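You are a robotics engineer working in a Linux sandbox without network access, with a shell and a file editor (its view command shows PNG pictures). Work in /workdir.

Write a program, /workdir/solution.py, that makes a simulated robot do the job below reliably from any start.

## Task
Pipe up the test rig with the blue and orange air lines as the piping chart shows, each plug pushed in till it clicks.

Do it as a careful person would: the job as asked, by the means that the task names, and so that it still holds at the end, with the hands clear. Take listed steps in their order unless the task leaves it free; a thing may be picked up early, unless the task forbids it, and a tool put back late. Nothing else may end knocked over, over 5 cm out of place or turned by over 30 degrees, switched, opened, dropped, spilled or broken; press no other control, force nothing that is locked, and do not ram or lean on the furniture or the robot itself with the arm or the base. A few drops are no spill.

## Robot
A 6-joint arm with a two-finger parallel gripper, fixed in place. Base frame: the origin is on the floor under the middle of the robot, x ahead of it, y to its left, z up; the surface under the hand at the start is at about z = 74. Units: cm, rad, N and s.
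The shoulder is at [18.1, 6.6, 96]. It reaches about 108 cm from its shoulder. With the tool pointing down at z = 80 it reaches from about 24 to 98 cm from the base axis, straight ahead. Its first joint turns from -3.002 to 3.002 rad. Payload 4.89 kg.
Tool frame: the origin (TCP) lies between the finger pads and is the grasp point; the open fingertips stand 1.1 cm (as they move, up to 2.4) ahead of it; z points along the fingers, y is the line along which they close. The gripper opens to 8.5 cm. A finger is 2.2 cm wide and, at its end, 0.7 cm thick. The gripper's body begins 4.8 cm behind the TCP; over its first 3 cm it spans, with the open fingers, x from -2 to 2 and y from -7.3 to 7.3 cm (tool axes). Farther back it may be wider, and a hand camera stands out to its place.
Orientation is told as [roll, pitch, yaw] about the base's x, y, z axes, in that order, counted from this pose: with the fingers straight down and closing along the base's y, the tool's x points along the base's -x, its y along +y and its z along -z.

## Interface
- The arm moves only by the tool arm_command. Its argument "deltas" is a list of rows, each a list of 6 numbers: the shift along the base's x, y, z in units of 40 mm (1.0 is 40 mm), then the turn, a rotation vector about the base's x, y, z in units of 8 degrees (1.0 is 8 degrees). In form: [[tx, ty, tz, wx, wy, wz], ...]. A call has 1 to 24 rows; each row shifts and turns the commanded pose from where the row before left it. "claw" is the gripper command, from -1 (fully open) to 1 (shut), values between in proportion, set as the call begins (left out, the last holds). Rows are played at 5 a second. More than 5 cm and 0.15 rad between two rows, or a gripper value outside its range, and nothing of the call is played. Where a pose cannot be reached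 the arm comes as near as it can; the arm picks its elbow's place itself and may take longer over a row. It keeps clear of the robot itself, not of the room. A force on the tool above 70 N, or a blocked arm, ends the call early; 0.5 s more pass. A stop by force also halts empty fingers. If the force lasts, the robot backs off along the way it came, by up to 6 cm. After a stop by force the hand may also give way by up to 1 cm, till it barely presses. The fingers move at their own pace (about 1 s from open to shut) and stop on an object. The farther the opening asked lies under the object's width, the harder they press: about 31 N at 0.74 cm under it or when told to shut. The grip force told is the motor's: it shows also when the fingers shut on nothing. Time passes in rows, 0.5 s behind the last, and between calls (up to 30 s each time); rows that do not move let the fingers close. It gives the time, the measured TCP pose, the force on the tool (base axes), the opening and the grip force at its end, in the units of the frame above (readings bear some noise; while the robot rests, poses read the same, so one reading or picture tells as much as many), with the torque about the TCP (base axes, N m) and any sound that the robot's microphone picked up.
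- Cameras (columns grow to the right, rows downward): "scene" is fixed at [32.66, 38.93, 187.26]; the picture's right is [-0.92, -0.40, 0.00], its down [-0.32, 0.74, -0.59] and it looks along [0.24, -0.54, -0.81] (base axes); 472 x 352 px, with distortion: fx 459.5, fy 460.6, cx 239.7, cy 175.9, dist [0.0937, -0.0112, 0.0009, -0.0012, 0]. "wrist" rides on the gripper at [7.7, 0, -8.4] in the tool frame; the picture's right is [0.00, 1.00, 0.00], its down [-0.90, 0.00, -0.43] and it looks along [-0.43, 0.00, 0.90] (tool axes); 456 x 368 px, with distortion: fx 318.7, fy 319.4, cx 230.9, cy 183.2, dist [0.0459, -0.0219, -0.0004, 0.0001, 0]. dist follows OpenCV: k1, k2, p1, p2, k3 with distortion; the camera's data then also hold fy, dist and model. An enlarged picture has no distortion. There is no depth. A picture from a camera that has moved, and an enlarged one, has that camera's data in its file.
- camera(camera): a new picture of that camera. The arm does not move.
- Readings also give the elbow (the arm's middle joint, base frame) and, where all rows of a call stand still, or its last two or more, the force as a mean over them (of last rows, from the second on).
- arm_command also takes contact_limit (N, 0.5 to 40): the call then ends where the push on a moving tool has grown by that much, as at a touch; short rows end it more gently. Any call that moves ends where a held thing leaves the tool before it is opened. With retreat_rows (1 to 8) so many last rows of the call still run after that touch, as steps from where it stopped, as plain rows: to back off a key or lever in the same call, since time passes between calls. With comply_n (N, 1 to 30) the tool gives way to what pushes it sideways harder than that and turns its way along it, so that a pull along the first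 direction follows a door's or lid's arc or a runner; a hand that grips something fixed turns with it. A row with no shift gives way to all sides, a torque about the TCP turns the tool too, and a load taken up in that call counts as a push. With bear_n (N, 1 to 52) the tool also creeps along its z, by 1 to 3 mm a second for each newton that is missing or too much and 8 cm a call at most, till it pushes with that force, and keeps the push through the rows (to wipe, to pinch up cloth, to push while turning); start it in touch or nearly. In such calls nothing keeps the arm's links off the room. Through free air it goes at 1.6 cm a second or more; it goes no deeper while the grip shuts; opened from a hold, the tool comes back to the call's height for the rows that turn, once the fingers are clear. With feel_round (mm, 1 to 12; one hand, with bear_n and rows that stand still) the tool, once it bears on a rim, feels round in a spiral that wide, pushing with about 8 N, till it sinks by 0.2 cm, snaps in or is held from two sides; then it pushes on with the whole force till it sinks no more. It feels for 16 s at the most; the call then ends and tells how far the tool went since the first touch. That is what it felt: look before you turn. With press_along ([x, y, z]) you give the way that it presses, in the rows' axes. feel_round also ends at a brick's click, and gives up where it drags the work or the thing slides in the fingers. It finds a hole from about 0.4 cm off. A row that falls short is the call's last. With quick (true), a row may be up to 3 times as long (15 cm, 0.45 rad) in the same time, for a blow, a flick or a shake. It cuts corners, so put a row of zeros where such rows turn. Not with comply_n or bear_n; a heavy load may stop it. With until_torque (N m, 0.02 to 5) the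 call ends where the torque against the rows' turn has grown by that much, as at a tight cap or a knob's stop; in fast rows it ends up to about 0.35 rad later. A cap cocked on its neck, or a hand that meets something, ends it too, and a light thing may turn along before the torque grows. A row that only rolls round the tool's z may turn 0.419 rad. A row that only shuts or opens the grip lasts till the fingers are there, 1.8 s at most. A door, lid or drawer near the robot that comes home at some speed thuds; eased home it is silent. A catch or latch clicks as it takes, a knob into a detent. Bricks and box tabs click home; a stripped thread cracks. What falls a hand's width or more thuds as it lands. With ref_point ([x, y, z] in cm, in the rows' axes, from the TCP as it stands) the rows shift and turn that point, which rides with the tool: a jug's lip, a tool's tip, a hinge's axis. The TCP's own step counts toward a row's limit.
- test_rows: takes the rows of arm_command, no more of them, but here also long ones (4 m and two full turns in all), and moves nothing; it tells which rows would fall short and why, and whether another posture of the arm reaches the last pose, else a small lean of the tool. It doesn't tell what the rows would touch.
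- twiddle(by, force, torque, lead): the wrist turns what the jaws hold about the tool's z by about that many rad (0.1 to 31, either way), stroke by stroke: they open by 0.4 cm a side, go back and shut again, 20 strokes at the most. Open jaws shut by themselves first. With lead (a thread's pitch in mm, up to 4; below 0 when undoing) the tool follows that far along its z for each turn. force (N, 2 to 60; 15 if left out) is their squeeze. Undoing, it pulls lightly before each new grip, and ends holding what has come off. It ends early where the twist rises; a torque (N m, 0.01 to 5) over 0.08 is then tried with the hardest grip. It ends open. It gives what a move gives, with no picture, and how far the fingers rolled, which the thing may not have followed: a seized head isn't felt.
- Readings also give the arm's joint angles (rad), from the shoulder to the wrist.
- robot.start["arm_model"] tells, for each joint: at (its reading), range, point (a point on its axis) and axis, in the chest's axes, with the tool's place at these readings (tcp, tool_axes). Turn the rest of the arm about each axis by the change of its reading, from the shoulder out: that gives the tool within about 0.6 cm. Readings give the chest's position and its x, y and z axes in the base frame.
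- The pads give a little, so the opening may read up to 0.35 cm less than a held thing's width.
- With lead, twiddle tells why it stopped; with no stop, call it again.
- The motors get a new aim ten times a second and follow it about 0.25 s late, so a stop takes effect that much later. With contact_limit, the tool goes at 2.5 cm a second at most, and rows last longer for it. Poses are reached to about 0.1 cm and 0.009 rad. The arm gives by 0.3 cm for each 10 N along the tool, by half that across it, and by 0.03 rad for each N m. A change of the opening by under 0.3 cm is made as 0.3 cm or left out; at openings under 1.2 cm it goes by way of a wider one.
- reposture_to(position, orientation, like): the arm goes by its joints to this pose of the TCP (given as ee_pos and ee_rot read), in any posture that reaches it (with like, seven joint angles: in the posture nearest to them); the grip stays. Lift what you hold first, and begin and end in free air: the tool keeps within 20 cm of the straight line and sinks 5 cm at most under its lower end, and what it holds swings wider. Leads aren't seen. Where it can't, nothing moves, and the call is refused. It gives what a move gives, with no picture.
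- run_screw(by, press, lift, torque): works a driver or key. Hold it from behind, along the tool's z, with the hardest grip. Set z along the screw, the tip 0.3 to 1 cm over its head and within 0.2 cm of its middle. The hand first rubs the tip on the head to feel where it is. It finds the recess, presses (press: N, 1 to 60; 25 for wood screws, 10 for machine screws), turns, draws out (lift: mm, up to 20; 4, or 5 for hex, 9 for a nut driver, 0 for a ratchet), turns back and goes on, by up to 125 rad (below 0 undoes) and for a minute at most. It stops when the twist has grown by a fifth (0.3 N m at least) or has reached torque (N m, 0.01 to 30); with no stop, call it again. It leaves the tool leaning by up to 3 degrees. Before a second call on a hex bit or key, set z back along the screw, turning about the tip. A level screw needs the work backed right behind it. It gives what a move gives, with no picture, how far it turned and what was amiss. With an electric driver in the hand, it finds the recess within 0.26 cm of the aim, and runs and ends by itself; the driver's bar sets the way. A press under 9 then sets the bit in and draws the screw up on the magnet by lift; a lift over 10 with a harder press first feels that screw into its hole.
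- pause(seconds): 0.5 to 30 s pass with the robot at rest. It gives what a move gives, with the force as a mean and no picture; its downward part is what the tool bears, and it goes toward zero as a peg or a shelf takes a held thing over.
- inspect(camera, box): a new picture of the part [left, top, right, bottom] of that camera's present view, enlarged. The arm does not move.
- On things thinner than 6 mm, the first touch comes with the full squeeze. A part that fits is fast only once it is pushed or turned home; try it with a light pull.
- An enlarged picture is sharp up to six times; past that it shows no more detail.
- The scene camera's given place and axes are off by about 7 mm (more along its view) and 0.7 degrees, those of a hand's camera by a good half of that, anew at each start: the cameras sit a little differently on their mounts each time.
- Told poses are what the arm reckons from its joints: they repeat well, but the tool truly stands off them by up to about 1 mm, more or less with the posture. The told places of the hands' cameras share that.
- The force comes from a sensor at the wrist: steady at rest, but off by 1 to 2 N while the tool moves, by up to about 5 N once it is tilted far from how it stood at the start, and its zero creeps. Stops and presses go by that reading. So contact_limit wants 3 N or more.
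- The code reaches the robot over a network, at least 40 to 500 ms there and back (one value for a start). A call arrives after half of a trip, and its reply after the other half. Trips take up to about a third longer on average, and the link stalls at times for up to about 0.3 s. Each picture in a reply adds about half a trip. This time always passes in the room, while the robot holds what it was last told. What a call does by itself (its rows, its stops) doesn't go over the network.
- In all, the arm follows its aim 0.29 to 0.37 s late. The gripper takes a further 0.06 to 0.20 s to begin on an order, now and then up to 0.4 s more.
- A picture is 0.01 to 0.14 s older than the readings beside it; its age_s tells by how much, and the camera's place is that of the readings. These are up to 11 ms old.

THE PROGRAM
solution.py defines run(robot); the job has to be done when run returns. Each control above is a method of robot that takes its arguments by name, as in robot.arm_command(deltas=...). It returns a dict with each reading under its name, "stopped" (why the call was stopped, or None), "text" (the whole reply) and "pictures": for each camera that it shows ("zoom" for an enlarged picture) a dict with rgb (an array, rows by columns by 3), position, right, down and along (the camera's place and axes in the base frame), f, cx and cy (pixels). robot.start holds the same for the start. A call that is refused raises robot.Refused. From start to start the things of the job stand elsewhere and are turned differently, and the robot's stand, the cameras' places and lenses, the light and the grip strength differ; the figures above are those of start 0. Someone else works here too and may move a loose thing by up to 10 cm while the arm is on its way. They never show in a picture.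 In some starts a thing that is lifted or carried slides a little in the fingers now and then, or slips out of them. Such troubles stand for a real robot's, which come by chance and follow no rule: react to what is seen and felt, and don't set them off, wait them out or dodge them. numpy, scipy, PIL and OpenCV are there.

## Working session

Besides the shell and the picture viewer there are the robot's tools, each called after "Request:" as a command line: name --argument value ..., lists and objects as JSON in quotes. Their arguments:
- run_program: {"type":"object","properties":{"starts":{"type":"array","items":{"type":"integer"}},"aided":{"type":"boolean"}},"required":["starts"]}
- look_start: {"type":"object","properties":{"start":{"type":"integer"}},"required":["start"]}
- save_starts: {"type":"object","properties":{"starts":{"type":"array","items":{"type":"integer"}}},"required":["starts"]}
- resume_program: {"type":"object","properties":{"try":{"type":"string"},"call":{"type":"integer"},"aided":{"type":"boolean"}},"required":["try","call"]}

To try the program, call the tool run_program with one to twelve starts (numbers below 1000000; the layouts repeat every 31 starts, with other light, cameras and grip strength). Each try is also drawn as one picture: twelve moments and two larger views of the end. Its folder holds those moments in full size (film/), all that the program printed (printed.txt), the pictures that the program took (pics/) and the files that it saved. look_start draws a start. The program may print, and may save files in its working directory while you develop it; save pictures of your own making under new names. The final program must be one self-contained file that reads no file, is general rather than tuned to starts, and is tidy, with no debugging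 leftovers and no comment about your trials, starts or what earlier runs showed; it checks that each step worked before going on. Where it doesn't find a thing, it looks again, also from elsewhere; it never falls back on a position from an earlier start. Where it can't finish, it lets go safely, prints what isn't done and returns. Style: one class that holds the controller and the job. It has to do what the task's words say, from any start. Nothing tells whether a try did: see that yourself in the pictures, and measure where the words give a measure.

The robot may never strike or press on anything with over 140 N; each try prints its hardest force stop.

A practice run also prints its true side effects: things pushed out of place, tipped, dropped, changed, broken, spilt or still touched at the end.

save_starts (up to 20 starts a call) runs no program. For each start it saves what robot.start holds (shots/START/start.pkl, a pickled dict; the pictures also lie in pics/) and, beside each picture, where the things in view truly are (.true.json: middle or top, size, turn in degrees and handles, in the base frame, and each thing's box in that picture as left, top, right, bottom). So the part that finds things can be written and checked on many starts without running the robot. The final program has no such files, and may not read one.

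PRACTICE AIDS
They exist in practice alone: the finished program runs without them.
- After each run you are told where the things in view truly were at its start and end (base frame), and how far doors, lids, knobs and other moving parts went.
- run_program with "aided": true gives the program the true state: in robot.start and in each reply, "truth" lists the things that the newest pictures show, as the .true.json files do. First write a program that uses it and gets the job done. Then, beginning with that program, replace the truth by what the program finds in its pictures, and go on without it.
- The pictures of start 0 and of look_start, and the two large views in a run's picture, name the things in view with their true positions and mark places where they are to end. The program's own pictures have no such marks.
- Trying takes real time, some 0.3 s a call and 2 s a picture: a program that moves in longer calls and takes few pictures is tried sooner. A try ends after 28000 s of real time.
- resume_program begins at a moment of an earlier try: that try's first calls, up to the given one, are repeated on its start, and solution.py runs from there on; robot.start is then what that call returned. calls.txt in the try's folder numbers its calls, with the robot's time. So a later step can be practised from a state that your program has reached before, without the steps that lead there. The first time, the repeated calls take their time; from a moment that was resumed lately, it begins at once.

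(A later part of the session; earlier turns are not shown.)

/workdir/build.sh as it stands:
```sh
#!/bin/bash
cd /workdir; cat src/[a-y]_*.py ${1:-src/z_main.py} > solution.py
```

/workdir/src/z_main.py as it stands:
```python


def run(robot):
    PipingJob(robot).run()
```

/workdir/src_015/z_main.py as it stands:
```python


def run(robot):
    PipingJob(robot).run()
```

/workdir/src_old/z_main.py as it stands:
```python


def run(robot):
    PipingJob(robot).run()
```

Request:
run_program --starts '[1,6,8,10,11,12,13,14,15,16,17,18]'

```text
start 1: the program ran to its end; ended at 1012 s after 500 calls; force stops 0; side effects: none; picture: runs/017_start1/film.png
truly, at the start (base frame, cm): blue air line middle [56.5, -42.0, 74.3]; blue line plug middle [66.0, -33.6, 74.7], turned -63.0 degrees; blue line plug middle [69.1, -38.3, 74.7], turned -60.0 degrees; orange air line middle [51.4, -29.0, 74.3]; orange line plug middle [62.2, -22.0, 74.7], turned -70.0 degrees; orange line plug middle [64.2, -27.2, 74.7], turned -70.0 degrees; blue air line middle [47.6, 3.4, 74.4]; blue line plug middle [60.0, -0.5, 74.7], turned -120.0 degrees; blue line plug middle [57.0, -5.4, 74.7], turned -120.0 degrees; orange air line middle [56.3, -7.0, 74.3]; orange line plug middle [68.7, -10.5, 74.7], turned -118.0 degrees; orange line plug middle [66.0, -15.4, 74.7], turned -118.0 degrees; blue air line middle [48.4, -57.7, 74.3]; blue line plug middle [60.9, -58.8, 74.7], turned -107.0 degrees; blue line plug middle [60.0, -64.3, 74.7], turned -109.0 degrees; orange air line middle [59.6, -60.6, 75.0]
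truly, at the end (base frame, cm): blue air line middle [63.7, -32.2, 76.5]; blue line plug middle [73.5, -16.9, 78.2], turned -90.0 degrees; blue line plug middle [73.6, -46.9, 78.2], turned -90.0 degrees; orange air line middle [63.9, -36.2, 76.2]; orange line plug middle [73.5, -21.1, 78.2], turned -90.0 degrees; orange line plug middle [73.5, -51.1, 78.2], turned -90.0 degrees; blue air line middle [62.2, -15.1, 76.1]; blue line plug middle [73.5, -4.4, 78.2], turned -90.0 degrees; blue line plug middle [73.6, -25.9, 78.2], turned -90.0 degrees; orange air line middle [62.2, -19.2, 76.0]; orange line plug middle [73.6, -8.6, 78.2], turned -90.0 degrees; orange line plug middle [73.5, -30.1, 78.2], turned -91.0 degrees; blue air line middle [62.8, -47.9, 76.6]; blue line plug middle [73.6, -34.9, 78.2], turned -90.0 degrees; blue line plug middle [73.6, -60.9, 78.2], turned -90.0 degrees; orange air line middle [61.8, -47.8, 76.1]
seated 12 calls 500 sim 1011.3 real 1628

start 6: the program ran to its end; ended at 1096 s after 500 calls; force stops 0; side effects: none; picture: runs/017_start6/film.png
truly, at the start (base frame, cm): blue air line middle [47.5, -43.8, 74.3]; blue line plug middle [59.1, -38.1, 74.7], turned -76.0 degrees; blue line plug middle [60.4, -43.6, 74.7], turned -76.0 degrees; orange air line middle [56.9, -40.3, 74.6]; orange line plug middle [69.9, -40.9, 74.7], turned -115.0 degrees; orange line plug middle [67.5, -46.0, 74.7], turned -115.0 degrees; blue air line middle [55.1, -6.8, 74.3]; blue line plug middle [67.9, -6.1, 74.7], turned -99.0 degrees; blue line plug middle [67.0, -11.6, 74.7], turned -99.0 degrees; orange air line middle [56.4, -31.1, 74.3]; orange line plug middle [66.6, -23.3, 74.7], turned -65.0 degrees;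 orange line plug middle [69.0, -28.3, 74.7], turned -65.0 degrees; blue air line middle [48.4, -66.9, 74.3]; blue line plug middle [60.6, -62.6, 74.7], turned -83.0 degrees; blue line plug middle [61.2, -68.2, 74.7], turned -83.0 degrees; orange air line middle [55.5, -51.8, 74.3]
truly, at the end (base frame, cm): blue air line middle [63.9, -36.8, 76.3]; blue line plug middle [73.6, -21.9, 78.2], turned -90.0 degrees; blue line plug middle [73.5, -51.9, 78.2], turned -90.0 degrees; orange air line middle [61.9, -53.6, 75.9]; orange line plug middle [73.5, -44.1, 78.2], turned -90.0 degrees; orange line plug middle [73.5, -61.7, 78.2], turned -90.0 degrees; blue air line middle [62.2, -20.1, 76.2]; blue line plug middle [73.6, -9.4, 78.2], turned -90.0 degrees; blue line plug middle [73.6, -30.9, 78.2], turned -90.0 degrees; orange air line middle [62.3, -24.4, 75.9]; orange line plug middle [73.5, -13.6, 78.2], turned -90.0 degrees; orange line plug middle [73.5, -35.1, 78.2], turned -90.0 degrees; blue air line middle [62.9, -53.0, 76.3]; blue line plug middle [73.5, -39.9, 78.2], turned -90.0 degrees; blue line plug middle [73.5, -65.9, 78.2], turned -90.0 degrees; orange air line middle [64.1, -40.3, 76.5]
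seated 12 calls 500 sim 1094.8 real 1685

start 8: the program ran to its end; ended at 956 s after 465 calls; force stops 0; side effects: none; picture: runs/017_start8/film.png
truly, at the start (base frame, cm): blue air line middle [48.5, -21.0, 74.3]; blue line plug middle [61.4, -19.8, 74.7], turned -97.0 degrees; blue line plug middle [60.6, -25.4, 74.7], turned -97.0 degrees; orange air line middle [52.3, -12.8, 74.3]; orange line plug middle [64.5, -8.8, 74.7], turned -85.0 degrees; orange line plug middle [65.0, -14.4, 74.7], turned -85.0 degrees; blue air line middle [51.1, 19.1, 74.3]; blue line plug middle [63.6, 16.1, 74.7], turned -116.0 degrees; blue line plug middle [61.2, 11.1, 74.7], turned -116.0 degrees; orange air line middle [57.8, 7.1, 74.3]; orange line plug middle [70.4, 4.3, 74.7], turned -115.0 degrees; orange line plug middle [68.0, -0.8, 74.7], turned -115.0 degrees; blue air line middle [48.3, -50.0, 74.3]; blue line plug middle [59.4, -43.3, 74.7], turned -71.0 degrees; blue line plug middle [61.2, -48.6, 74.7], turned -71.0 degrees; orange air line middle [53.9, -31.5, 74.3]
truly, at the end (base frame, cm): blue air line middle [63.8, -16.8, 76.3]; blue line plug middle [73.5, -1.9, 78.2], turned -90.0 degrees; blue line plug middle [73.5, -31.9, 78.2], turned -90.0 degrees; orange air line middle [63.9, -21.1, 76.1]; orange line plug middle [73.5, -6.1, 78.2], turned -90.0 degrees; orange line plug middle [73.5, -36.1, 78.2], turned -90.0 degrees; blue air line middle [62.1, -0.1, 76.2]; blue line plug middle [73.5, 10.6, 78.2], turned -90.0 degrees; blue line plug middle [73.5, -10.9, 78.2], turned -90.0 degrees; orange air line middle [62.3, -4.3, 76.0]; orange line plug middle [73.5, 6.4, 78.2], turned -90.0 degrees; orange line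 plug middle [73.6, -15.1, 78.2], turned -90.0 degrees; blue air line middle [62.9, -33.0, 76.2]; blue line plug middle [73.5, -19.9, 78.2], turned -90.0 degrees; blue line plug middle [73.6, -45.9, 78.2], turned -90.0 degrees; orange air line middle [61.9, -33.0, 75.8]
seated 12 calls 465 sim 955.6 real 1470

start 10: the program ran to its end; ended at 1134 s after 557 calls; force stops 0; side effects: none; picture: runs/017_start10/film.png
truly, at the start (base frame, cm): blue air line middle [53.4, -37.0, 74.3]; blue line plug middle [66.2, -38.1, 74.7], turned -108.0 degrees; blue line plug middle [64.5, -43.5, 74.7], turned -108.0 degrees; orange air line middle [55.6, -27.9, 74.3]; orange line plug middle [68.4, -27.8, 74.7], turned -102.0 degrees; orange line plug middle [67.3, -33.3, 74.7], turned -102.0 degrees; blue air line middle [55.0, -12.6, 74.3]; blue line plug middle [65.3, -4.8, 74.7], turned -65.0 degrees; blue line plug middle [67.6, -9.9, 74.7], turned -65.0 degrees; orange air line middle [49.4, -18.1, 74.4]; orange line plug middle [61.7, -14.8, 74.7], turned -85.0 degrees; orange line plug middle [62.2, -20.6, 74.7], turned -91.0 degrees; blue air line middle [41.9, -61.0, 74.3]; blue line plug middle [54.6, -61.7, 74.7], turned -105.0 degrees; blue line plug middle [53.4, -67.2, 74.7], turned -108.0 degrees; orange air line middle [49.1, -56.4, 74.3]
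truly, at the end (base frame, cm): blue air line middle [63.9, -37.6, 76.3]; blue line plug middle [73.5, -21.9, 78.2], turned -90.0 degrees; blue line plug middle [73.6, -51.9, 78.2], turned -90.0 degrees; orange air line middle [64.1, -40.6, 76.3]; orange line plug middle [73.6, -26.1, 78.2], turned -90.0 degrees; orange line plug middle [73.6, -56.1, 78.2], turned -90.0 degrees; blue air line middle [62.2, -20.1, 76.2]; blue line plug middle [73.6, -9.4, 78.2], turned -90.0 degrees; blue line plug middle [73.6, -30.9, 78.2], turned -90.0 degrees; orange air line middle [62.3, -24.3, 76.1]; orange line plug middle [73.6, -13.6, 78.2], turned -90.0 degrees; orange line plug middle [73.6, -35.1, 78.2], turned -90.0 degrees; blue air line middle [62.9, -52.9, 76.4]; blue line plug middle [73.5, -39.9, 78.2], turned -90.0 degrees; blue line plug middle [73.6, -65.9, 78.2], turned -90.0 degrees; orange air line middle [61.9, -53.2, 76.0]
seated 12 calls 557 sim 1133.5 real 1763

start 11: the program ran to its end; ended at 1069 s after 464 calls; force stops 0; side effects: none; picture: runs/017_start11/film.png
truly, at the start (base frame, cm): blue air line middle [62.7, -24.7, 74.3]; blue line plug middle [75.5, -24.0, 74.7], turned -99.0 degrees; blue line plug middle [74.6, -29.5, 74.7], turned -99.0 degrees; orange air line middle [72.0, -21.2, 74.3]; orange line plug middle [82.5, -20.2, 74.7], turned -69.0 degrees; orange line plug middle [84.5, -25.5, 74.7], turned -69.0 degrees; blue air line middle [66.1, 2.5, 74.5]; blue line plug middle [76.2, 9.8, 74.7], turned -70.0 degrees; blue line plug middle [79.5, 4.2, 74.7], turned -72.0 degrees; orange air line middle [64.7, 1.5, 74.3]; orange line plug middle [77.1, -1.2, 74.7], turned -119.0 degrees; orange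 line plug middle [75.0, -6.4, 74.7], turned -114.0 degrees; blue air line middle [58.0, -48.9, 74.2]; blue line plug middle [70.8, -47.2, 74.7], turned -95.0 degrees; blue line plug middle [70.3, -52.8, 74.7], turned -95.0 degrees; orange air line middle [65.3, -40.2, 74.3]
truly, at the end (base frame, cm): blue air line middle [78.8, -22.0, 76.1]; blue line plug middle [88.5, -6.9, 78.2], turned -90.0 degrees; blue line plug middle [88.6, -36.9, 78.2], turned -90.0 degrees; orange air line middle [79.5, -25.2, 76.4]; orange line plug middle [88.6, -11.1, 78.2], turned -90.0 degrees; orange line plug middle [88.5, -41.1, 78.2], turned -90.0 degrees; blue air line middle [77.4, -6.4, 76.3]; blue line plug middle [88.6, 5.6, 78.2], turned -90.0 degrees; blue line plug middle [88.5, -15.9, 78.2], turned -90.0 degrees; orange air line middle [77.2, -9.3, 76.0]; orange line plug middle [88.5, 1.4, 78.2], turned -90.0 degrees; orange line plug middle [88.5, -20.1, 78.2], turned -91.0 degrees; blue air line middle [77.9, -38.1, 76.4]; blue line plug middle [88.6, -24.9, 78.2], turned -89.0 degrees; blue line plug middle [88.6, -50.9, 78.2], turned -89.0 degrees; orange air line middle [76.8, -38.0, 75.9]
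seated 12 calls 464 sim 1068.1 real 1626

start 12: the program ran to its end; ended at 1200 s after 534 calls; force stops 0; side effects: none; picture: runs/017_start12/film.png
truly, at the start (base frame, cm): blue air line middle [56.8, -29.5, 74.3]; blue line plug middle [69.7, -28.5, 74.7], turned -98.0 degrees; blue line plug middle [68.9, -34.1, 74.7], turned -98.0 degrees; orange air line middle [62.2, -19.9, 74.3]; orange line plug middle [75.0, -19.1, 74.7], turned -99.0 degrees; orange line plug middle [74.1, -24.7, 74.7], turned -99.0 degrees; blue air line middle [53.0, 4.6, 74.3]; blue line plug middle [65.4, 1.1, 74.7], turned -118.0 degrees; blue line plug middle [62.8, -3.8, 74.7], turned -118.0 degrees; orange air line middle [62.5, -8.1, 74.3]; orange line plug middle [73.0, -0.6, 74.7], turned -70.0 degrees; orange line plug middle [75.0, -5.8, 74.7], turned -70.0 degrees; blue air line middle [60.5, -63.8, 74.3]; blue line plug middle [70.0, -55.1, 74.7], turned -60.0 degrees; blue line plug middle [72.8, -60.0, 74.7], turned -60.0 degrees; orange air line middle [60.1, -47.1, 74.3]
truly, at the end (base frame, cm): blue air line middle [68.8, -27.5, 76.2]; blue line plug middle [78.5, -11.9, 78.2], turned -90.0 degrees; blue line plug middle [78.5, -41.9, 78.2], turned -90.0 degrees; orange air line middle [69.2, -30.6, 76.3]; orange line plug middle [78.6, -16.1, 78.1], turned -90.0 degrees; orange line plug middle [78.6, -46.1, 78.2], turned -90.0 degrees; blue air line middle [67.4, -11.8, 76.2]; blue line plug middle [78.5, 0.6, 78.2], turned -90.0 degrees; blue line plug middle [78.5, -20.9, 78.2], turned -90.0 degrees; orange air line middle [67.4, -14.3, 76.1]; orange line plug middle [78.6, -3.6, 78.2], turned -90.0 degrees; orange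 line plug middle [78.5, -25.1, 78.2], turned -90.0 degrees; blue air line middle [67.9, -42.9, 76.3]; blue line plug middle [78.6, -29.9, 78.2], turned -90.0 degrees; blue line plug middle [78.5, -55.9, 78.2], turned -90.0 degrees; orange air line middle [66.9, -43.2, 75.9]
seated 12 calls 534 sim 1199.2 real 1848

start 13: the program ran to its end; ended at 1236 s after 529 calls; force stops 0; side effects: none; picture: runs/017_start13/film.png
truly, at the start (base frame, cm): blue air line middle [71.9, -31.0, 74.3]; blue line plug middle [80.9, -21.6, 74.7], turned -56.0 degrees; blue line plug middle [83.8, -26.4, 74.7], turned -56.0 degrees; orange air line middle [69.3, -12.5, 74.3]; orange line plug middle [81.7, -9.0, 74.7], turned -87.0 degrees; orange line plug middle [82.0, -14.6, 74.7], turned -87.0 degrees; blue air line middle [61.6, 5.2, 74.3]; blue line plug middle [73.2, 10.8, 74.7], turned -77.0 degrees; blue line plug middle [74.4, 5.3, 74.7], turned -77.0 degrees; orange air line middle [72.4, -0.7, 74.3]; orange line plug middle [83.4, 6.0, 74.7], turned -71.0 degrees; orange line plug middle [85.2, 0.8, 74.7], turned -71.0 degrees; blue air line middle [60.0, -37.9, 74.3]; blue line plug middle [72.0, -41.5, 74.8], turned -118.0 degrees; blue line plug middle [70.3, -45.9, 74.7], turned -119.0 degrees; orange air line middle [72.9, -42.7, 74.3]
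truly, at the end (base frame, cm): blue air line middle [79.1, -17.6, 76.2]; blue line plug middle [88.5, -1.9, 78.2], turned -89.0 degrees; blue line plug middle [88.6, -31.9, 78.2], turned -90.0 degrees; orange air line middle [80.5, -20.1, 76.9]; orange line plug middle [88.6, -6.1, 78.2], turned -90.0 degrees; orange line plug middle [88.6, -36.1, 78.2], turned -90.0 degrees; blue air line middle [77.2, -0.1, 76.1]; blue line plug middle [88.6, 10.6, 78.2], turned -90.0 degrees; blue line plug middle [88.6, -10.9, 78.2], turned -90.0 degrees; orange air line middle [77.4, -4.0, 76.1]; orange line plug middle [88.6, 6.4, 78.2], turned -90.0 degrees; orange line plug middle [88.6, -15.1, 78.2], turned -90.0 degrees; blue air line middle [77.8, -32.9, 76.5]; blue line plug middle [88.5, -19.9, 78.2], turned -90.0 degrees; blue line plug middle [88.5, -45.9, 78.2], turned -90.0 degrees; orange air line middle [76.8, -33.0, 75.9]
seated 12 calls 529 sim 1234.9 real 1949

start 14: the program ran to its end; ended at 1037 s after 481 calls; force stops 0; side effects: none; picture: runs/017_start14/film.png
truly, at the start (base frame, cm): blue air line middle [67.3, -23.1, 74.5]; blue line plug middle [80.0, -26.3, 74.7], turned -116.0 degrees; blue line plug middle [77.0, -31.4, 74.7], turned -116.0 degrees; orange air line middle [65.2, -23.2, 74.3]; orange line plug middle [75.7, -15.7, 74.7], turned -70.0 degrees; orange line plug middle [78.0, -21.1, 74.7], turned -67.0 degrees; blue air line middle [60.3, 3.1, 74.3]; blue line plug middle [72.4, 7.5, 74.7], turned -82.0 degrees; blue line plug middle [73.2, 2.0, 74.7], turned -82.0 degrees; orange air line middle [70.1, -0.8, 74.3]; orange line plug middle [83.1, 1.7, 74.7], turned -121.0 degrees; orange line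 plug middle [80.2, -3.1, 74.7], turned -121.0 degrees; blue air line middle [61.7, -50.4, 74.3]; blue line plug middle [73.9, -46.4, 74.7], turned -84.0 degrees; blue line plug middle [74.5, -52.0, 74.7], turned -84.0 degrees; orange air line middle [71.5, -41.6, 74.3]
truly, at the end (base frame, cm): blue air line middle [79.2, -22.6, 76.0]; blue line plug middle [88.6, -6.9, 78.2], turned -89.0 degrees; blue line plug middle [88.6, -36.9, 78.2], turned -90.0 degrees; orange air line middle [79.0, -26.1, 76.1]; orange line plug middle [88.5, -11.1, 78.2], turned -89.0 degrees; orange line plug middle [88.5, -41.1, 78.2], turned -90.0 degrees; blue air line middle [77.2, -5.1, 76.1]; blue line plug middle [88.5, 5.6, 78.2], turned -90.0 degrees; blue line plug middle [88.5, -15.9, 78.2], turned -90.0 degrees; orange air line middle [78.0, -11.3, 76.1]; orange line plug middle [88.5, 1.4, 78.2], turned -90.0 degrees; orange line plug middle [88.6, -20.1, 78.2], turned -90.0 degrees; blue air line middle [77.9, -38.1, 76.2]; blue line plug middle [88.5, -24.9, 78.2], turned -90.0 degrees; blue line plug middle [88.5, -50.9, 78.2], turned -90.0 degrees; orange air line middle [76.8, -38.0, 75.8]
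seated 12 calls 481 sim 1036.1 real 1649

start 15: the program ran to its end; ended at 970 s after 463 calls; force stops 0; side effects: none; picture: runs/017_start15/film.png
truly, at the start (base frame, cm): blue air line middle [67.7, -28.2, 74.4]; blue line plug middle [77.6, -19.8, 74.7], turned -63.0 degrees; blue line plug middle [80.0, -24.9, 74.7], turned -63.0 degrees; orange air line middle [72.5, -13.5, 74.3]; orange line plug middle [84.7, -9.2, 74.7], turned -83.0 degrees; orange line plug middle [85.3, -14.8, 74.7], turned -83.0 degrees; blue air line middle [67.0, 13.6, 74.3]; blue line plug middle [79.8, 13.9, 74.7], turned -101.0 degrees; blue line plug middle [78.8, 8.4, 74.7], turned -101.0 degrees; orange air line middle [71.8, 3.1, 74.3]; orange line plug middle [84.6, 1.7, 74.7], turned -109.0 degrees; orange line plug middle [82.8, -3.6, 74.7], turned -109.0 degrees; blue air line middle [69.4, -48.4, 74.3]; blue line plug middle [81.5, -43.8, 74.7], turned -82.0 degrees; blue line plug middle [82.3, -49.4, 74.7], turned -82.0 degrees; orange air line middle [71.3, -35.2, 74.4]
truly, at the end (base frame, cm): blue air line middle [78.8, -17.3, 76.1]; blue line plug middle [88.5, -1.9, 78.2], turned -89.0 degrees; blue line plug middle [88.5, -31.9, 78.2], turned -90.0 degrees; orange air line middle [78.9, -21.1, 76.3]; orange line plug middle [88.6, -6.1, 78.2], turned -90.0 degrees; orange line plug middle [88.5, -36.1, 78.2], turned -90.0 degrees; blue air line middle [77.2, -0.1, 76.3]; blue line plug middle [88.5, 10.6, 78.2], turned -90.0 degrees; blue line plug middle [88.5, -10.9, 78.2], turned -90.0 degrees; orange air line middle [77.2, -4.4, 76.0]; orange line plug middle [88.5, 6.4, 78.2], turned -90.0 degrees; orange line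 plug middle [88.5, -15.1, 78.2], turned -90.0 degrees; blue air line middle [77.9, -33.0, 76.2]; blue line plug middle [88.6, -19.9, 78.2], turned -89.0 degrees; blue line plug middle [88.5, -45.9, 78.2], turned -90.0 degrees; orange air line middle [77.0, -32.0, 75.8]
seated 12 calls 463 sim 969.8 real 1578

start 16: the program ran to its end; ended at 1003 s after 480 calls; force stops 0; side effects: none; picture: runs/017_start16/film.png
truly, at the start (base frame, cm): blue air line middle [49.2, -35.5, 74.4]; blue line plug middle [59.0, -27.4, 74.7], turned -64.0 degrees; blue line plug middle [61.7, -32.2, 74.7], turned -67.0 degrees; orange air line middle [57.5, -24.5, 74.3]; orange line plug middle [68.1, -25.3, 74.7], turned -79.0 degrees; orange line plug middle [69.2, -30.8, 74.7], turned -79.0 degrees; blue air line middle [54.7, 10.1, 74.3]; blue line plug middle [66.5, 4.8, 74.7], turned -126.0 degrees; blue line plug middle [63.2, 0.3, 74.7], turned -126.0 degrees; orange air line middle [50.2, -6.6, 74.3]; orange line plug middle [63.0, -8.4, 74.7], turned -111.0 degrees; orange line plug middle [61.0, -13.6, 74.7], turned -111.0 degrees; blue air line middle [56.5, -51.9, 74.3]; orange air line middle [51.3, -38.6, 74.5]; orange line plug middle [64.0, -41.1, 74.7], turned -114.0 degrees; orange line plug middle [61.6, -46.2, 74.7], turned -113.0 degrees
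truly, at the end (base frame, cm): blue air line middle [63.9, -27.0, 76.2]; blue line plug middle [73.6, -11.9, 78.2], turned -90.0 degrees; blue line plug middle [73.6, -41.9, 78.2], turned -90.0 degrees; orange air line middle [64.4, -30.3, 76.3]; orange line plug middle [73.5, -16.1, 78.2], turned -90.0 degrees; orange line plug middle [73.5, -46.1, 78.2], turned -90.0 degrees; blue air line middle [62.1, -10.1, 76.2]; blue line plug middle [73.5, 0.6, 78.2], turned -90.0 degrees; blue line plug middle [73.5, -20.9, 78.2], turned -90.0 degrees; orange air line middle [62.2, -14.3, 76.1]; orange line plug middle [73.5, -3.6, 78.2], turned -90.0 degrees; orange line plug middle [73.5, -25.1, 78.2], turned -90.0 degrees; blue air line middle [62.9, -42.3, 76.4]; blue line plug middle [73.5, -29.9, 78.2], turned -90.0 degrees; blue line plug middle [73.5, -55.9, 78.2], turned -90.0 degrees; orange air line middle [61.8, -42.9, 75.8]
seated 12 calls 480 sim 1002.8 real 1548

start 17: the program ran to its end; ended at 1048 s after 474 calls; force stops 0; side effects: none; picture: runs/017_start17/film.png
truly, at the start (base frame, cm): blue air line middle [63.4, -23.3, 74.3]; blue line plug middle [76.1, -25.1, 74.7], turned -111.0 degrees; blue line plug middle [74.2, -30.4, 74.7], turned -110.0 degrees; orange air line middle [67.6, -12.1, 74.6]; orange line plug middle [80.0, -14.0, 74.7], turned -110.0 degrees; orange line plug middle [78.1, -19.3, 74.7], turned -109.0 degrees; blue air line middle [64.1, 3.0, 74.3]; blue line plug middle [75.4, 9.2, 74.7], turned -74.0 degrees; blue line plug middle [77.0, 3.8, 74.7], turned -74.0 degrees; orange air line middle [57.6, -13.1, 74.3]; orange line plug middle [69.9, -9.7, 74.7], turned -80.0 degrees; orange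 line plug middle [70.5, -15.4, 74.7], turned -89.0 degrees; blue air line middle [59.3, -55.9, 74.3]; blue line plug middle [69.9, -48.7, 74.7], turned -68.0 degrees; blue line plug middle [72.0, -53.9, 74.7], turned -68.0 degrees; orange air line middle [65.4, -39.2, 74.3]
truly, at the end (base frame, cm): blue air line middle [73.9, -22.0, 76.1]; blue line plug middle [83.5, -6.9, 78.2], turned -90.0 degrees; blue line plug middle [83.6, -36.9, 78.2], turned -90.0 degrees; orange air line middle [73.7, -26.0, 76.4]; orange line plug middle [83.5, -11.1, 78.2], turned -90.0 degrees; orange line plug middle [83.5, -41.1, 78.2], turned -90.0 degrees; blue air line middle [72.2, -5.1, 76.3]; blue line plug middle [83.5, 5.6, 78.2], turned -90.0 degrees; blue line plug middle [83.6, -15.9, 78.2], turned -90.0 degrees; orange air line middle [72.2, -9.6, 76.1]; orange line plug middle [83.6, 1.4, 78.2], turned -90.0 degrees; orange line plug middle [83.5, -20.1, 78.2], turned -90.0 degrees; blue air line middle [72.9, -37.9, 76.3]; blue line plug middle [83.5, -24.9, 78.2], turned -90.0 degrees; blue line plug middle [83.5, -50.9, 78.2], turned -90.0 degrees; orange air line middle [71.8, -38.2, 75.9]
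seated 12 calls 474 sim 1047.1 real 1566

start 18: the program ran to its end; ended at 1301 s after 528 calls; force stops 0; side effects: none; picture: runs/017_start18/film.png
truly, at the start (base frame, cm): blue air line middle [50.3, -43.4, 74.5]; blue line plug middle [59.1, -33.8, 74.7], turned -54.0 degrees; blue line plug middle [61.8, -38.2, 74.7], turned -57.0 degrees; orange air line middle [50.0, -23.8, 74.3]; orange line plug middle [62.9, -23.0, 74.7], turned -99.0 degrees; orange line plug middle [62.0, -28.6, 74.7], turned -99.0 degrees; blue air line middle [44.3, -8.0, 74.2]; blue line plug middle [56.2, -2.9, 74.7], turned -79.0 degrees; blue line plug middle [57.2, -8.4, 74.7], turned -79.0 degrees; orange air line middle [56.8, -9.9, 74.4]; orange line plug middle [69.7, -9.6, 74.7], turned -102.0 degrees; orange line plug middle [68.5, -15.1, 74.7], turned -102.0 degrees; blue air line middle [51.6, -54.9, 74.3]; blue line plug middle [63.6, -59.6, 74.7], turned -124.0 degrees; blue line plug middle [60.5, -64.3, 74.7], turned -124.0 degrees; orange air line middle [52.0, -42.8, 74.5]
truly, at the end (base frame, cm): blue air line middle [63.8, -31.9, 76.4]; blue line plug middle [73.5, -16.9, 78.2], turned -90.0 degrees; blue line plug middle [73.5, -46.9, 78.2], turned -90.0 degrees; orange air line middle [63.9, -36.1, 76.1]; orange line plug middle [73.5, -21.1, 78.2], turned -90.0 degrees; orange line plug middle [73.5, -51.1, 78.2], turned -90.0 degrees; blue air line middle [62.2, -15.1, 76.1]; blue line plug middle [73.5, -4.4, 78.2], turned -90.0 degrees; blue line plug middle [73.5, -25.9, 78.2], turned -90.0 degrees; orange air line middle [62.2, -19.3, 76.0]; orange line plug middle [73.6, -8.6, 78.2], turned -90.0 degrees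; orange line plug middle [73.5, -30.1, 78.2], turned -90.0 degrees; blue air line middle [63.0, -47.6, 76.3]; blue line plug middle [73.6, -34.9, 78.2], turned -90.0 degrees; blue line plug middle [73.5, -60.9, 78.2], turned -90.0 degrees; orange air line middle [61.9, -48.0, 75.8]
seated 12 calls 528 sim 1299.5 real 1901
```

```bash
cd /workdir; ./build.sh; python3 summ.py 017 | sed -E 's/ p[0-9]+@[0-9]+ \|/ ./g; s/^p[0-9]+@[0-9]+ \|/./'; ls runs/017_start13/film | tr '\n' ' '
```

```text
== 017_start1 seated 12 calls 500 sim 1011.3 real 1628
. . . . . . . pull . . pull . pull . pull . . pull . . . pull . .
== 017_start10 seated 12 calls 557 sim 1133.5 real 1763
measure_rig:False . . . pull . . . . pull . . pull . . pull . pull STOP.362 . pull . . . . pull . pull . .
== 017_start11 seated 12 calls 464 sim 1068.1 real 1626
. pull . . . . . . . pull . . . . . pull STOP.405 . pull . .
== 017_start12 seated 12 calls 534 sim 1199.2 real 1848
. . . . . pull . . . . . pull . pull . pull . seen(z1.05 p-0.179 s0.70) STOP.376 nopick . pull . . pull STOP.442 . . pull . .
== 017_start13 seated 12 calls 529 sim 1234.9 real 1949
. . . . . . pull . . pull . . pull . pull . THUD.356 FAIL . pull . held@399(p0.306 s1.00) . pull . . . .
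== 017_start14 seated 12 calls 481 sim 1036.1 real 1649
. . . held@131(p0.222 s1.00) miss@135 held@138(p0.229 s1.00) miss@141 held@144(p0.227 s1.00) miss@147 held@150(p0.230 s1.00) . . pull . . pull . . pull . pull STOP.319 . . . . . .
== 017_start15 seated 12 calls 463 sim 969.8 real 1578
. . . . . . . pull . pull . pull . . . pull . . . .
== 017_start16 seated 12 calls 480 sim 1002.8 real 1548
. . . pull . . . . . pull . pull . . . . . pull . pull . .
== 017_start17 seated 12 calls 474 sim 1047.1 real 1566
read_wiring:None . miss@75 . . . . pull . . . . pull . . . miss@384 . pull . pull . .
== 017_start18 seated 12 calls 528 sim 1299.5 real 1901
. held@68(p-0.374 s0.96) STOP.71 FAIL . . . . . . pull . pull . . pull . . miss@365 . . miss@430 FAIL . . pull . .
== 017_start6 seated 12 calls 500 sim 1094.8 real 1685
. pull . . . . . . . pull STOP.257 . pull . . . pull . pull . . . pull STOP.454 . .
== 017_start8 seated 12 calls 465 sim 955.6 real 1470
. . . . . . pull . . pull . . . pull . . . pull . .
00_0s.png 01_37s.png 02_92s.png 03_134s.png 04_192s.png 05_273s.png 06_424s.png 07_593s.png 08_742s.png 09_867s.png 10_1069s.png 11_1236s.png 
```

View /workdir/runs/017_start13/film.png

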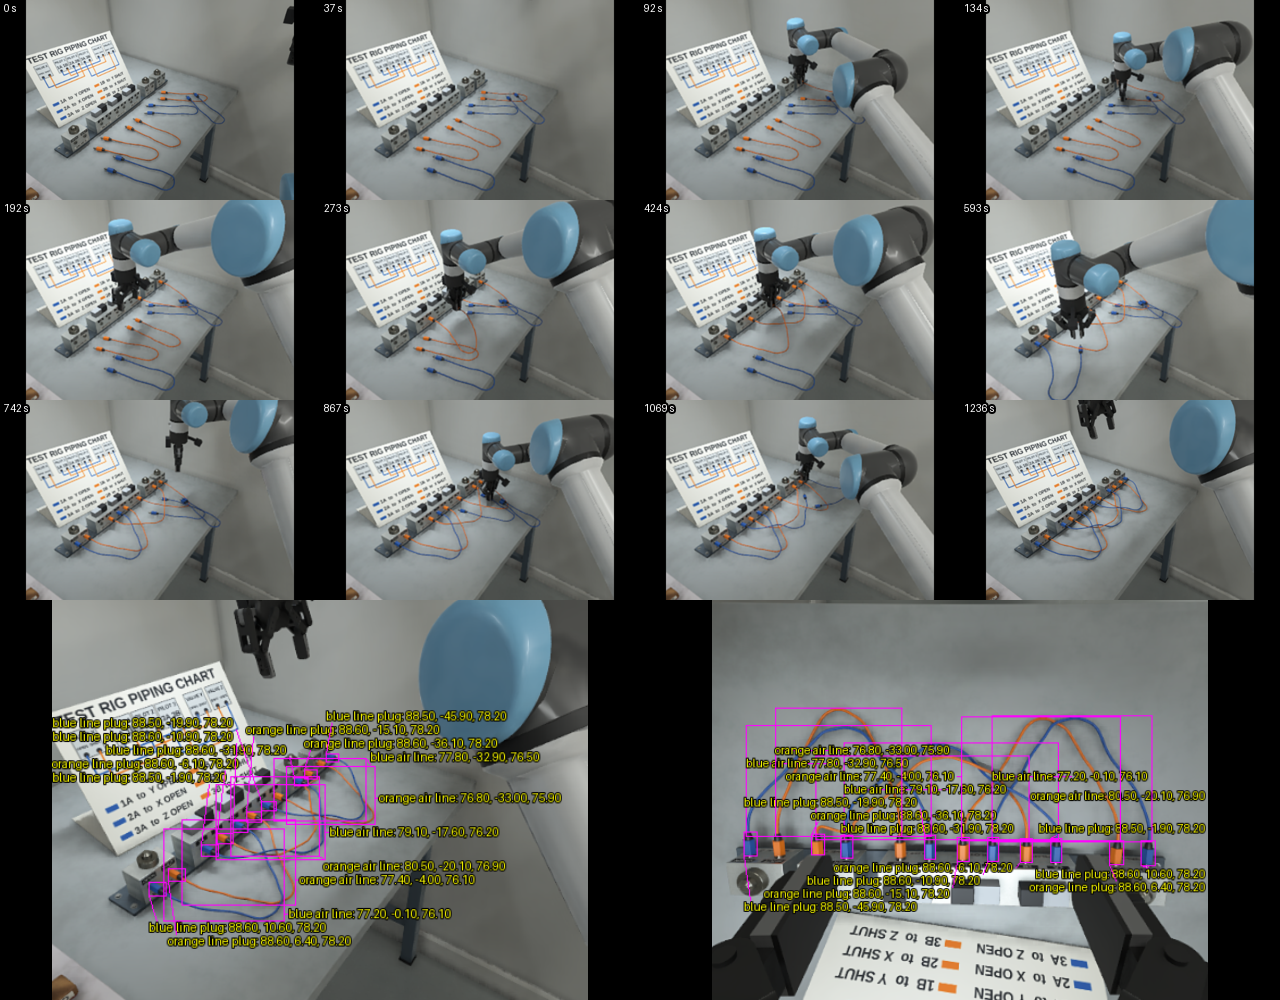

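```bash
cd /workdir && cat > lg.py <<'E'
import sys,re
run,a,b=sys.argv[1].replace(':','_start'),int(sys.argv[2]),int(sys.argv[3])
for l in open(f'runs/{run}/log.txt'):
    t=l.strip();m=re.match(r'\.(\d+) t\S+ (.*)',t) or re.match(r'\w+\[\d+-(\d+)\]',t)
    if m and a<=int(m[1])<=b:
        if t[0]=='.': t='.'+m[1]+' '+m[2]
        elif re.match('grip_at|connect|pull_clear|put_down|plug_in',t): t=t.split('[')[0]+t[t.rindex('->'):]
        elif '->' in t: t=t.split(']')[0]+'] '+t[t.rindex('->'):]
        print(re.sub(r'\s+',' ',t).replace('[ ','[').replace(' ]',']').replace('stopped in row','STOP')[:150])
E
python3 lg.py 017:14 125 157; echo; python3 lg.py 017:13 349 362
```

```text
.125 [0. -0.03 -11.04] [-6.17 -18.4 2.71] [0.0, -0.224, -0.19] [0.5, -0.7, 0.5] 2.48
.126 [0. 0. 0.] [-6.16 -18.4 2.73] [0.0, -0.224, -0.19] [0.41, -0.53, 0.36] 2.48
.127 [0. 0. 0.] [-6.16 -18.4 2.73] [0.0, -0.224, -0.19] [0.46, -0.52, 0.44] 1.6
grip_at-> True
pick_up[123-127] -> <O [-0.32 0.01 2.18] rpy(0.003 0.239 0.003) s1.00>
.128 [0. 0. 6.56] [-6.16 -18.41 9.31] [0.0, -0.224, -0.19] [0.3, -0.5, -0.1] 1.6
.129 [0.73 11.95 -0.07] [-5.44 -6.41 9.37] [0.0, -0.239, -0.002] [0.4, -1.1, -0.1] 1.6
.130 [0.61 -0.05 -3.13] [-4.85 -6.48 6.16] [0.0, -0.239, -0.004] [0.43, -0.46, 0.34] 1.6
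measure_held[131-131] -> <O [-0.31 -0.01 2.17] rpy(0.002 0.222 -0.006) s1.00>
measure_port[131-131] -> [-0.3 -6.43 4.18]
.132 [1.12 0.08 0.07] [-3.72 -6.35 6.25] [-0.002, -0.229, 0.007] [0.29, -0.49, 0.0] 1.6
.133 [-0.01 -0.05 -0.02] [-3.71 -6.37 6.25] [0.004, -0.217, -0.004] [0.13, -0.66, 0.09] 1.4
.134 [0.79 -0. 0.] [-3.29 -6.41 6.21] [0.003, -0.206, -0.003] [-10.12, -0.32, 0.3] 1.4
.135 [-0.34 0. 0.] [-3.31 -6.4 6.19] [0.003, -0.217, -0.004] [-0.5, -0.2, 0.0] 1.4
push_in[131-135] -> False
.136 [-1.46 0. 0.] [-4.72 -6.46 6.19] [0.003, -0.217, -0.004] [0.6, -0.3, -0.1] 1.4
.137 [-0.06 0.04 0.06] [-4.81 -6.35 6.28] [-0.005, -0.22, -0.002] [0.44, -0.48, -0.26] 1.4
measure_held[138-138] -> <O [-0.19 -0.06 2.35] rpy(0.493 0.229 -0.003) s1.00>
measure_port[138-138] -> [-0.3 -6.45 4.22]
.139 [1.14 -0.04 0.37] [-3.66 -6.41 6.66] [0.002, -0.236, 0.005] [0.5, -0.74, -0.15] 1.4
.140 [0.77 -0. 0.] [-3.32 -6.43 6.72] [0.002, -0.223, 0.004] [-12.6, -0.35, 2.07] 1.4
.141 [-0.44 0. 0.] [-3.34 -6.43 6.69] [0.002, -0.236, 0.005] [-0.4, -0.4, -0.2] 1.4
push_in[138-141] -> False
.142 [-1.4 0. 0.] [-4.77 -6.36 6.65] [0.002, -0.236, 0.005] [0.8, -0.8, 0.1] 1.4
.143 [0.05 -0.03 -0.2] [-4.72 -6.46 6.44] [-0.002, -0.227, -0.002] [0.66, -0.57, 0.02] 1.4
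measure_held[144-144] -> <O [-0.17 -0.03 2.33] rpy(0.503 0.227 -0.005) s1.00>
measure_port[144-144] -> [-0.3 -6.45 4.2]
.145 [1.08 0.05 -0.19] [-3.65 -6.44 6.25] [0.005, -0.225, -0.003] [0.15, -0.46, -0.07] 1.4
.146 [0.81 -0. 0.] [-3.3 -6.38 6.26] [0.009, -0.211, -0.003] [-14.67, 1.44, 2.62] 1.4
.147 [-0.49 0. 0.] [-3.33 -6.36 6.23] [0.007, -0.224, -0.004] [-0.6, -0.2, -0.3] 1.4
push_in[144-147] -> False
.148 [-1.36 0. 0.] [-4.7 -6.4 6.24] [0.007, -0.224, -0.004] [0.6, -0.3, -0.1] 1.4
.149 [0.01 -0.01 0.19] [-4.71 -6.4 6.44] [-0.002, -0.227, -0.002] [0.71, -0.56, -0.28] 1.4
measure_held[150-150] -> <O [-0.19 -0.02 2.39] rpy(0.506 0.230 -0.003) s1.00>
measure_port[150-150] -> [-0.3 -6.45 4.2]
.151 [1.03 0.15 0.12] [-3.69 -6.24 6.59] [0.0, -0.232, 0.005] [0.21, -0.6, -0.11] 1.4
.152 [0.8 -0. 0.] [-3.01 -6.37 6.49] [-0.004, -0.227, 0.002] [-3.81, -3.74, -1.21] 1.4
.153 [0.53 -0. 0.] [-2.57 -6.38 6.51] [-0.004, -0.225, 0.002] [-4.98, -4.46, -0.56] 1.4
.154 [0.49 -0. 0.] [-2.35 -6.39 6.51] [-0.004, -0.217, 0.0] [-13.9, -3.57, -0.46] 1.4
.155 [0.23 -0. 0.] [-1.96 -6.4 6.5] [-0.004, -0.22, 0.002] [-9.62, -3.87, -0.13] 1.4 snap
.156 [-0.33 0. 0.] [-1.97 -6.4 6.48] [-0.003, -0.227, 0.002] [-1.2, -4.3, -1.7] 1.4
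push_in[150-156] -> True
.157 [0. 0. 0.] [-1.97 -6.4 6.49] [-0.003, -0.227, 0.002] [0.25, -0.67, 0.45] 2.48

survey[340-349] -> None
.350 [4.13 -20.22 -26.61] [-9.46 -16.79 14.02] [-0.001, 0.003, 0.342] [1.54, -0.61, 0.02] 8.53
examine[349-351] -> <B [-8.37 -16.49 0.65] rpy(-0.006 0.011 0.317) s1.00>
.352 [0.59 0.14 -0.35] [-8.85 -16.63 13.71] [-0.002, 0.012, 0.323] [1.21, -0.14, 0.28] 2.48
.353 [-0.02 -0.02 -11.04] [-8.74 -16.68 2.87] [0.002, 0.012, 0.313] [2.2, -2.1, 3.0] 2.48
.354 [0. 0. 0.] [-8.74 -16.67 2.85] [0.002, 0.01, 0.313] [2.12, -1.99, 2.99] 2.48
.355 [0. 0. 0.] [-8.74 -16.52 3.3] [0.005, 0.005, 0.314] [-0.1, 1.58, 8.46] 1.4
grip_at-> True
pick_up[351-355] -> <B [-0.38 -0.1 2.65] rpy(-0.011 0.006 0.003) s1.00>
.356 [0. 0. 6.58] [-8.85 -16.68 9.24] [0.002, 0.012, 0.313] [1.8, -1.0, -1.1] 0.25 thud
.357 [3.86 2.52 0.61] [-4.92 -14.18 9.73] [-0.002, -0.005, -0.006] [-0.6, -3.0, -2.4] 0.25
.358 [0. 0. 0.] [-4.97 -14.1 9.85] [0.0, -0.005, -0.006] [-0.02, -1.13, -0.44] 2.52
.359 [-0.01 0. 2.] [-4.92 -14.13 11.84] [0.0, -0.005, -0.006] [1.0, -0.5, -0.5] 2.52
.360 [0. 0. 9.16] [-4.93 -14.14 20.97] [0.0, -0.005, -0.006] [1.6, -0.4, -0.5] 5.04
plug_in-> False
connect-> None
.361 [-24.96 1.49 29.13] [-29.95 -12.64 50.02] [0.162, -0.052, 0.002] [-0.39, -0.1, 0.12] 8.53
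```

```bash
cd /workdir && python3 lg.py 017:17 69 84; echo; python3 lg.py 017:18 359 372; echo;  python3 lg.py 017:18 421 438
```

```text
.69 [2.11 11.58 -0.07] [-6.37 9.32 9.21] [-0.001, 0.011, 0.136] [-0.1, -0.3, -0.4] 1.6
.70 [1.14 6.27 -0.04] [-5.22 15.6 9.19] [0.0, 0.007, -0.001] [0.6, -0.3, -0.4] 1.6
.71 [0.62 0.08 -2.99] [-4.5 15.64 6.27] [0.0, 0.007, -0.001] [0.38, -0.51, -0.21] 1.6
measure_held[72-72] -> <B [-0.57 0.11 1.95] rpy(-0.007 -0.027 -0.000) s1.00>
measure_port[72-72] -> [-0.3 15.79 4.16]
.73 [1.03 0.04 -0.14] [-3.52 15.66 6.05] [-0.002, 0.019, -0.002] [0.66, -0.96, 0.27] 1.6
.74 [0.83 -0. 0.] [-2.96 15.62 6.07] [-0.004, 0.026, -0.003] [-8.09, -1.67, 2.33] 1.6
.75 [-0.29 0. 0.] [-2.96 15.62 6.07] [-0.002, 0.019, -0.002] [0.3, -0.7, -0.3] 1.6
push_in[72-75] -> False
.76 [-1.58 0. 0.] [-4.57 15.71 6.11] [0.002, 0.024, -0.002] [0.4, -0.2, 0.4] 1.6
.77 [0.05 -0.07 0.06] [-4.49 15.61 6.14] [0.003, 0.024, -0.002] [0.54, -0.98, -0.18] 1.6
measure_held[78-78] -> <B [-0.59 0.13 1.94] rpy(-0.012 -0.027 0.001) s1.00>
measure_port[78-78] -> [-0.3 15.79 4.18]
.79 [0.99 0.05 0.18] [-3.49 15.65 6.34] [-0.003, 0.03, -0.002] [0.52, -0.59, -0.14] 1.6
.80 [0.8 -0. 0.] [-2.77 15.63 6.17] [-0.003, 0.033, 0.0] [-2.11, -0.16, -2.42] 1.6
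.81 [0.58 -0. 0.] [-2.34 15.67 6.18] [-0.004, 0.035, -0.002] [-4.42, -0.42, -1.65] 1.6
.82 [0.5 -0. 0.] [-2.07 15.66 6.18] [-0.004, 0.044, -0.002] [-15.11, -0.52, 0.42] 1.6
.83 [0.18 -0. 0.] [-1.72 15.66 6.17] [-0.005, 0.038, -0.002] [-9.63, -1.04, -0.15] 1.6 snap
.84 [-0.34 0. 0.] [-1.73 15.65 6.15] [-0.005, 0.031, -0.002] [0.4, -0.6, -2.9] 1.6
push_in[78-84] -> True

.359 [0.68 -0.02 -3.04] [-4.7 -14.22 6.25] [-0.005, -0.003, -0.003] [2.24, 0.67, 0.32] 1.6
measure_held[360-360] -> <B [-0.58 -0.02 1.95] rpy(0.007 -0.012 -0.003) s1.00>
measure_port[360-360] -> [-0.3 -14.23 4.16]
.361 [1.19 0.02 -0.13] [-3.49 -14.16 6.15] [0.002, 0.012, 0.005] [1.39, 0.08, 1.33] 1.6
.362 [-0.02 -0.04 -0.03] [-3.48 -14.26 6.13] [0.002, 0.012, -0.003] [1.37, 0.27, 1.09] 1.6
.363 [-0.03 0.06 -0.01] [-3.48 -14.15 6.01] [0.002, 0.012, -0.003] [1.44, 0.42, 0.83] 1.6
.364 [0.77 -0. 0.] [-2.98 -14.19 6.11] [0.002, 0.018, -0.003] [-5.6, 0.02, 3.24] 1.6
.365 [-0.23 0. 0.] [-2.98 -14.19 6.11] [0.002, 0.012, -0.004] [1.3, -0.7, 0.6] 1.6
push_in[360-365] -> False
.366 [-1.58 0. 0.] [-4.58 -14.26 6.05] [0.002, 0.012, -0.004] [2.5, 0.2, 1.0] 1.6
.367 [0.02 0.04 0.11] [-4.57 -14.13 6.17] [0.002, 0.012, 0.005] [2.0, 0.06, 0.9] 1.6
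measure_held[368-368] -> <B [-0.6 -0.02 1.95] rpy(-0.003 -0.012 -0.001) s1.00>
measure_port[368-368] -> [-0.3 -14.25 4.16]
.369 [1.05 -0.1 0.13] [-3.58 -14.24 6.33] [-0.007, 0.012, -0.003] [1.73, 0.29, 0.88] 1.6
.370 [0.86 -0. 0.] [-2.79 -14.2 6.17] [-0.005, 0.016, -0.004] [-0.8, 0.14, -1.28] 1.6
.371 [0.58 -0. 0.] [-2.33 -14.2 6.17] [-0.006, 0.019, -0.003] [-4.8, 1.02, -1.08] 1.6
.372 [0.45 -0. 0.] [-2.14 -14.21 6.19] [-0.003, 0.026, -0.002] [-13.6, 2.73, 0.13] 1.6

.421 [0.26 -0.08 -0.36] [-14.64 -31.34 13.67] [-0.002, 0.012, -0.581] [1.69, 0.46, 0.9] 2.48
.422 [-0.05 -0. -11.] [-14.63 -31.34 2.67] [-0.002, 0.014, -0.572] [1.18, 0.32, 0.29] 2.48
.423 [0. 0. 0.] [-14.63 -31.34 2.7] [-0.002, 0.012, -0.572] [1.05, 0.32, 0.55] 1.6
grip_at-> True
pick_up[420-423] -> <B [-0.51 -0.03 2.05] rpy(0.005 0.001 -0.006) s1.00>
.424 [0. 0. 6.58] [-14.66 -31.32 9.27] [-0.002, 0.014, -0.573] [0.7, 0.1, 0.3] 1.6
.425 [9.55 3.19 -0.03] [-5.21 -28.13 9.23] [-0.04, 0.004, -0.005] [1.7, -0.3, 0.3] 1.6
.426 [0.7 0.01 -2.99] [-4.51 -28.16 6.25] [-0.04, -0.005, 0.002] [1.12, -0.34, 0.26] 1.6
measure_held[427-427] -> <B [-0.44 -0. 2.04] rpy(-0.002 -0.095 -0.005) s1.00>
measure_port[427-427] -> [-0.3 -28.21 4.14]
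.428 [1.31 0.05 -0.04] [-3.22 -28.1 6.22] [-0.04, 0.096, -0.005] [0.99, 0.08, 0.54] 1.53
.429 [0.82 -0. 0.] [-2.7 -28.16 6.35] [-0.038, 0.103, -0.004] [-6.5, 2.41, 3.06] 1.53
.430 [-0.25 0. 0.] [-2.56 -28.16 6.32] [-0.04, 0.094, -0.005] [1.1, 0.7, 2.6] 1.53
push_in[427-430] -> False
.431 [-1.69 0. 0.] [-4.35 -28.07 6.26] [-0.04, 0.096, -0.005] [1.9, 0.2, 1.5] 1.53
.432 [0.1 -0.08 0.01] [-4.24 -28.16 6.24] [-0.04, 0.096, -0.005] [1.9, -0.48, 0.59] 1.53
measure_held[433-433] -> <B [-0.45 -0.05 2.19] rpy(0.258 -0.145 0.017) s1.00>
measure_port[433-433] -> [-0.3 -28.23 4.14]
.434 [0. 0. 3.31] [-4.21 -28.18 9.51] [-0.04, 0.096, -0.005] [1.5, -0.5, 0.0] 1.53
.435 [-5.25 -4.06 0.04] [-9.44 -32.25 9.49] [0.002, 0.002, -0.002] [1.3, -0.1, 1.0] 1.53
.436 [0. 0. -6.4] [-9.42 -32.28 3.21] [0.002, 0.004, -0.002] [1.9, -0.1, 0.8] 1.53
.437 [0. 0. 0.] [-9.42 -32.28 3.21] [0.002, 0.004, -0.002] [1.87, 0.11, 0.5] 2.48
.438 [0.01 -0. 2.] [-9.43 -32.26 5.17] [0.002, 0.004, -0.002] [0.9, -0.3, 0.7] 2.48
```

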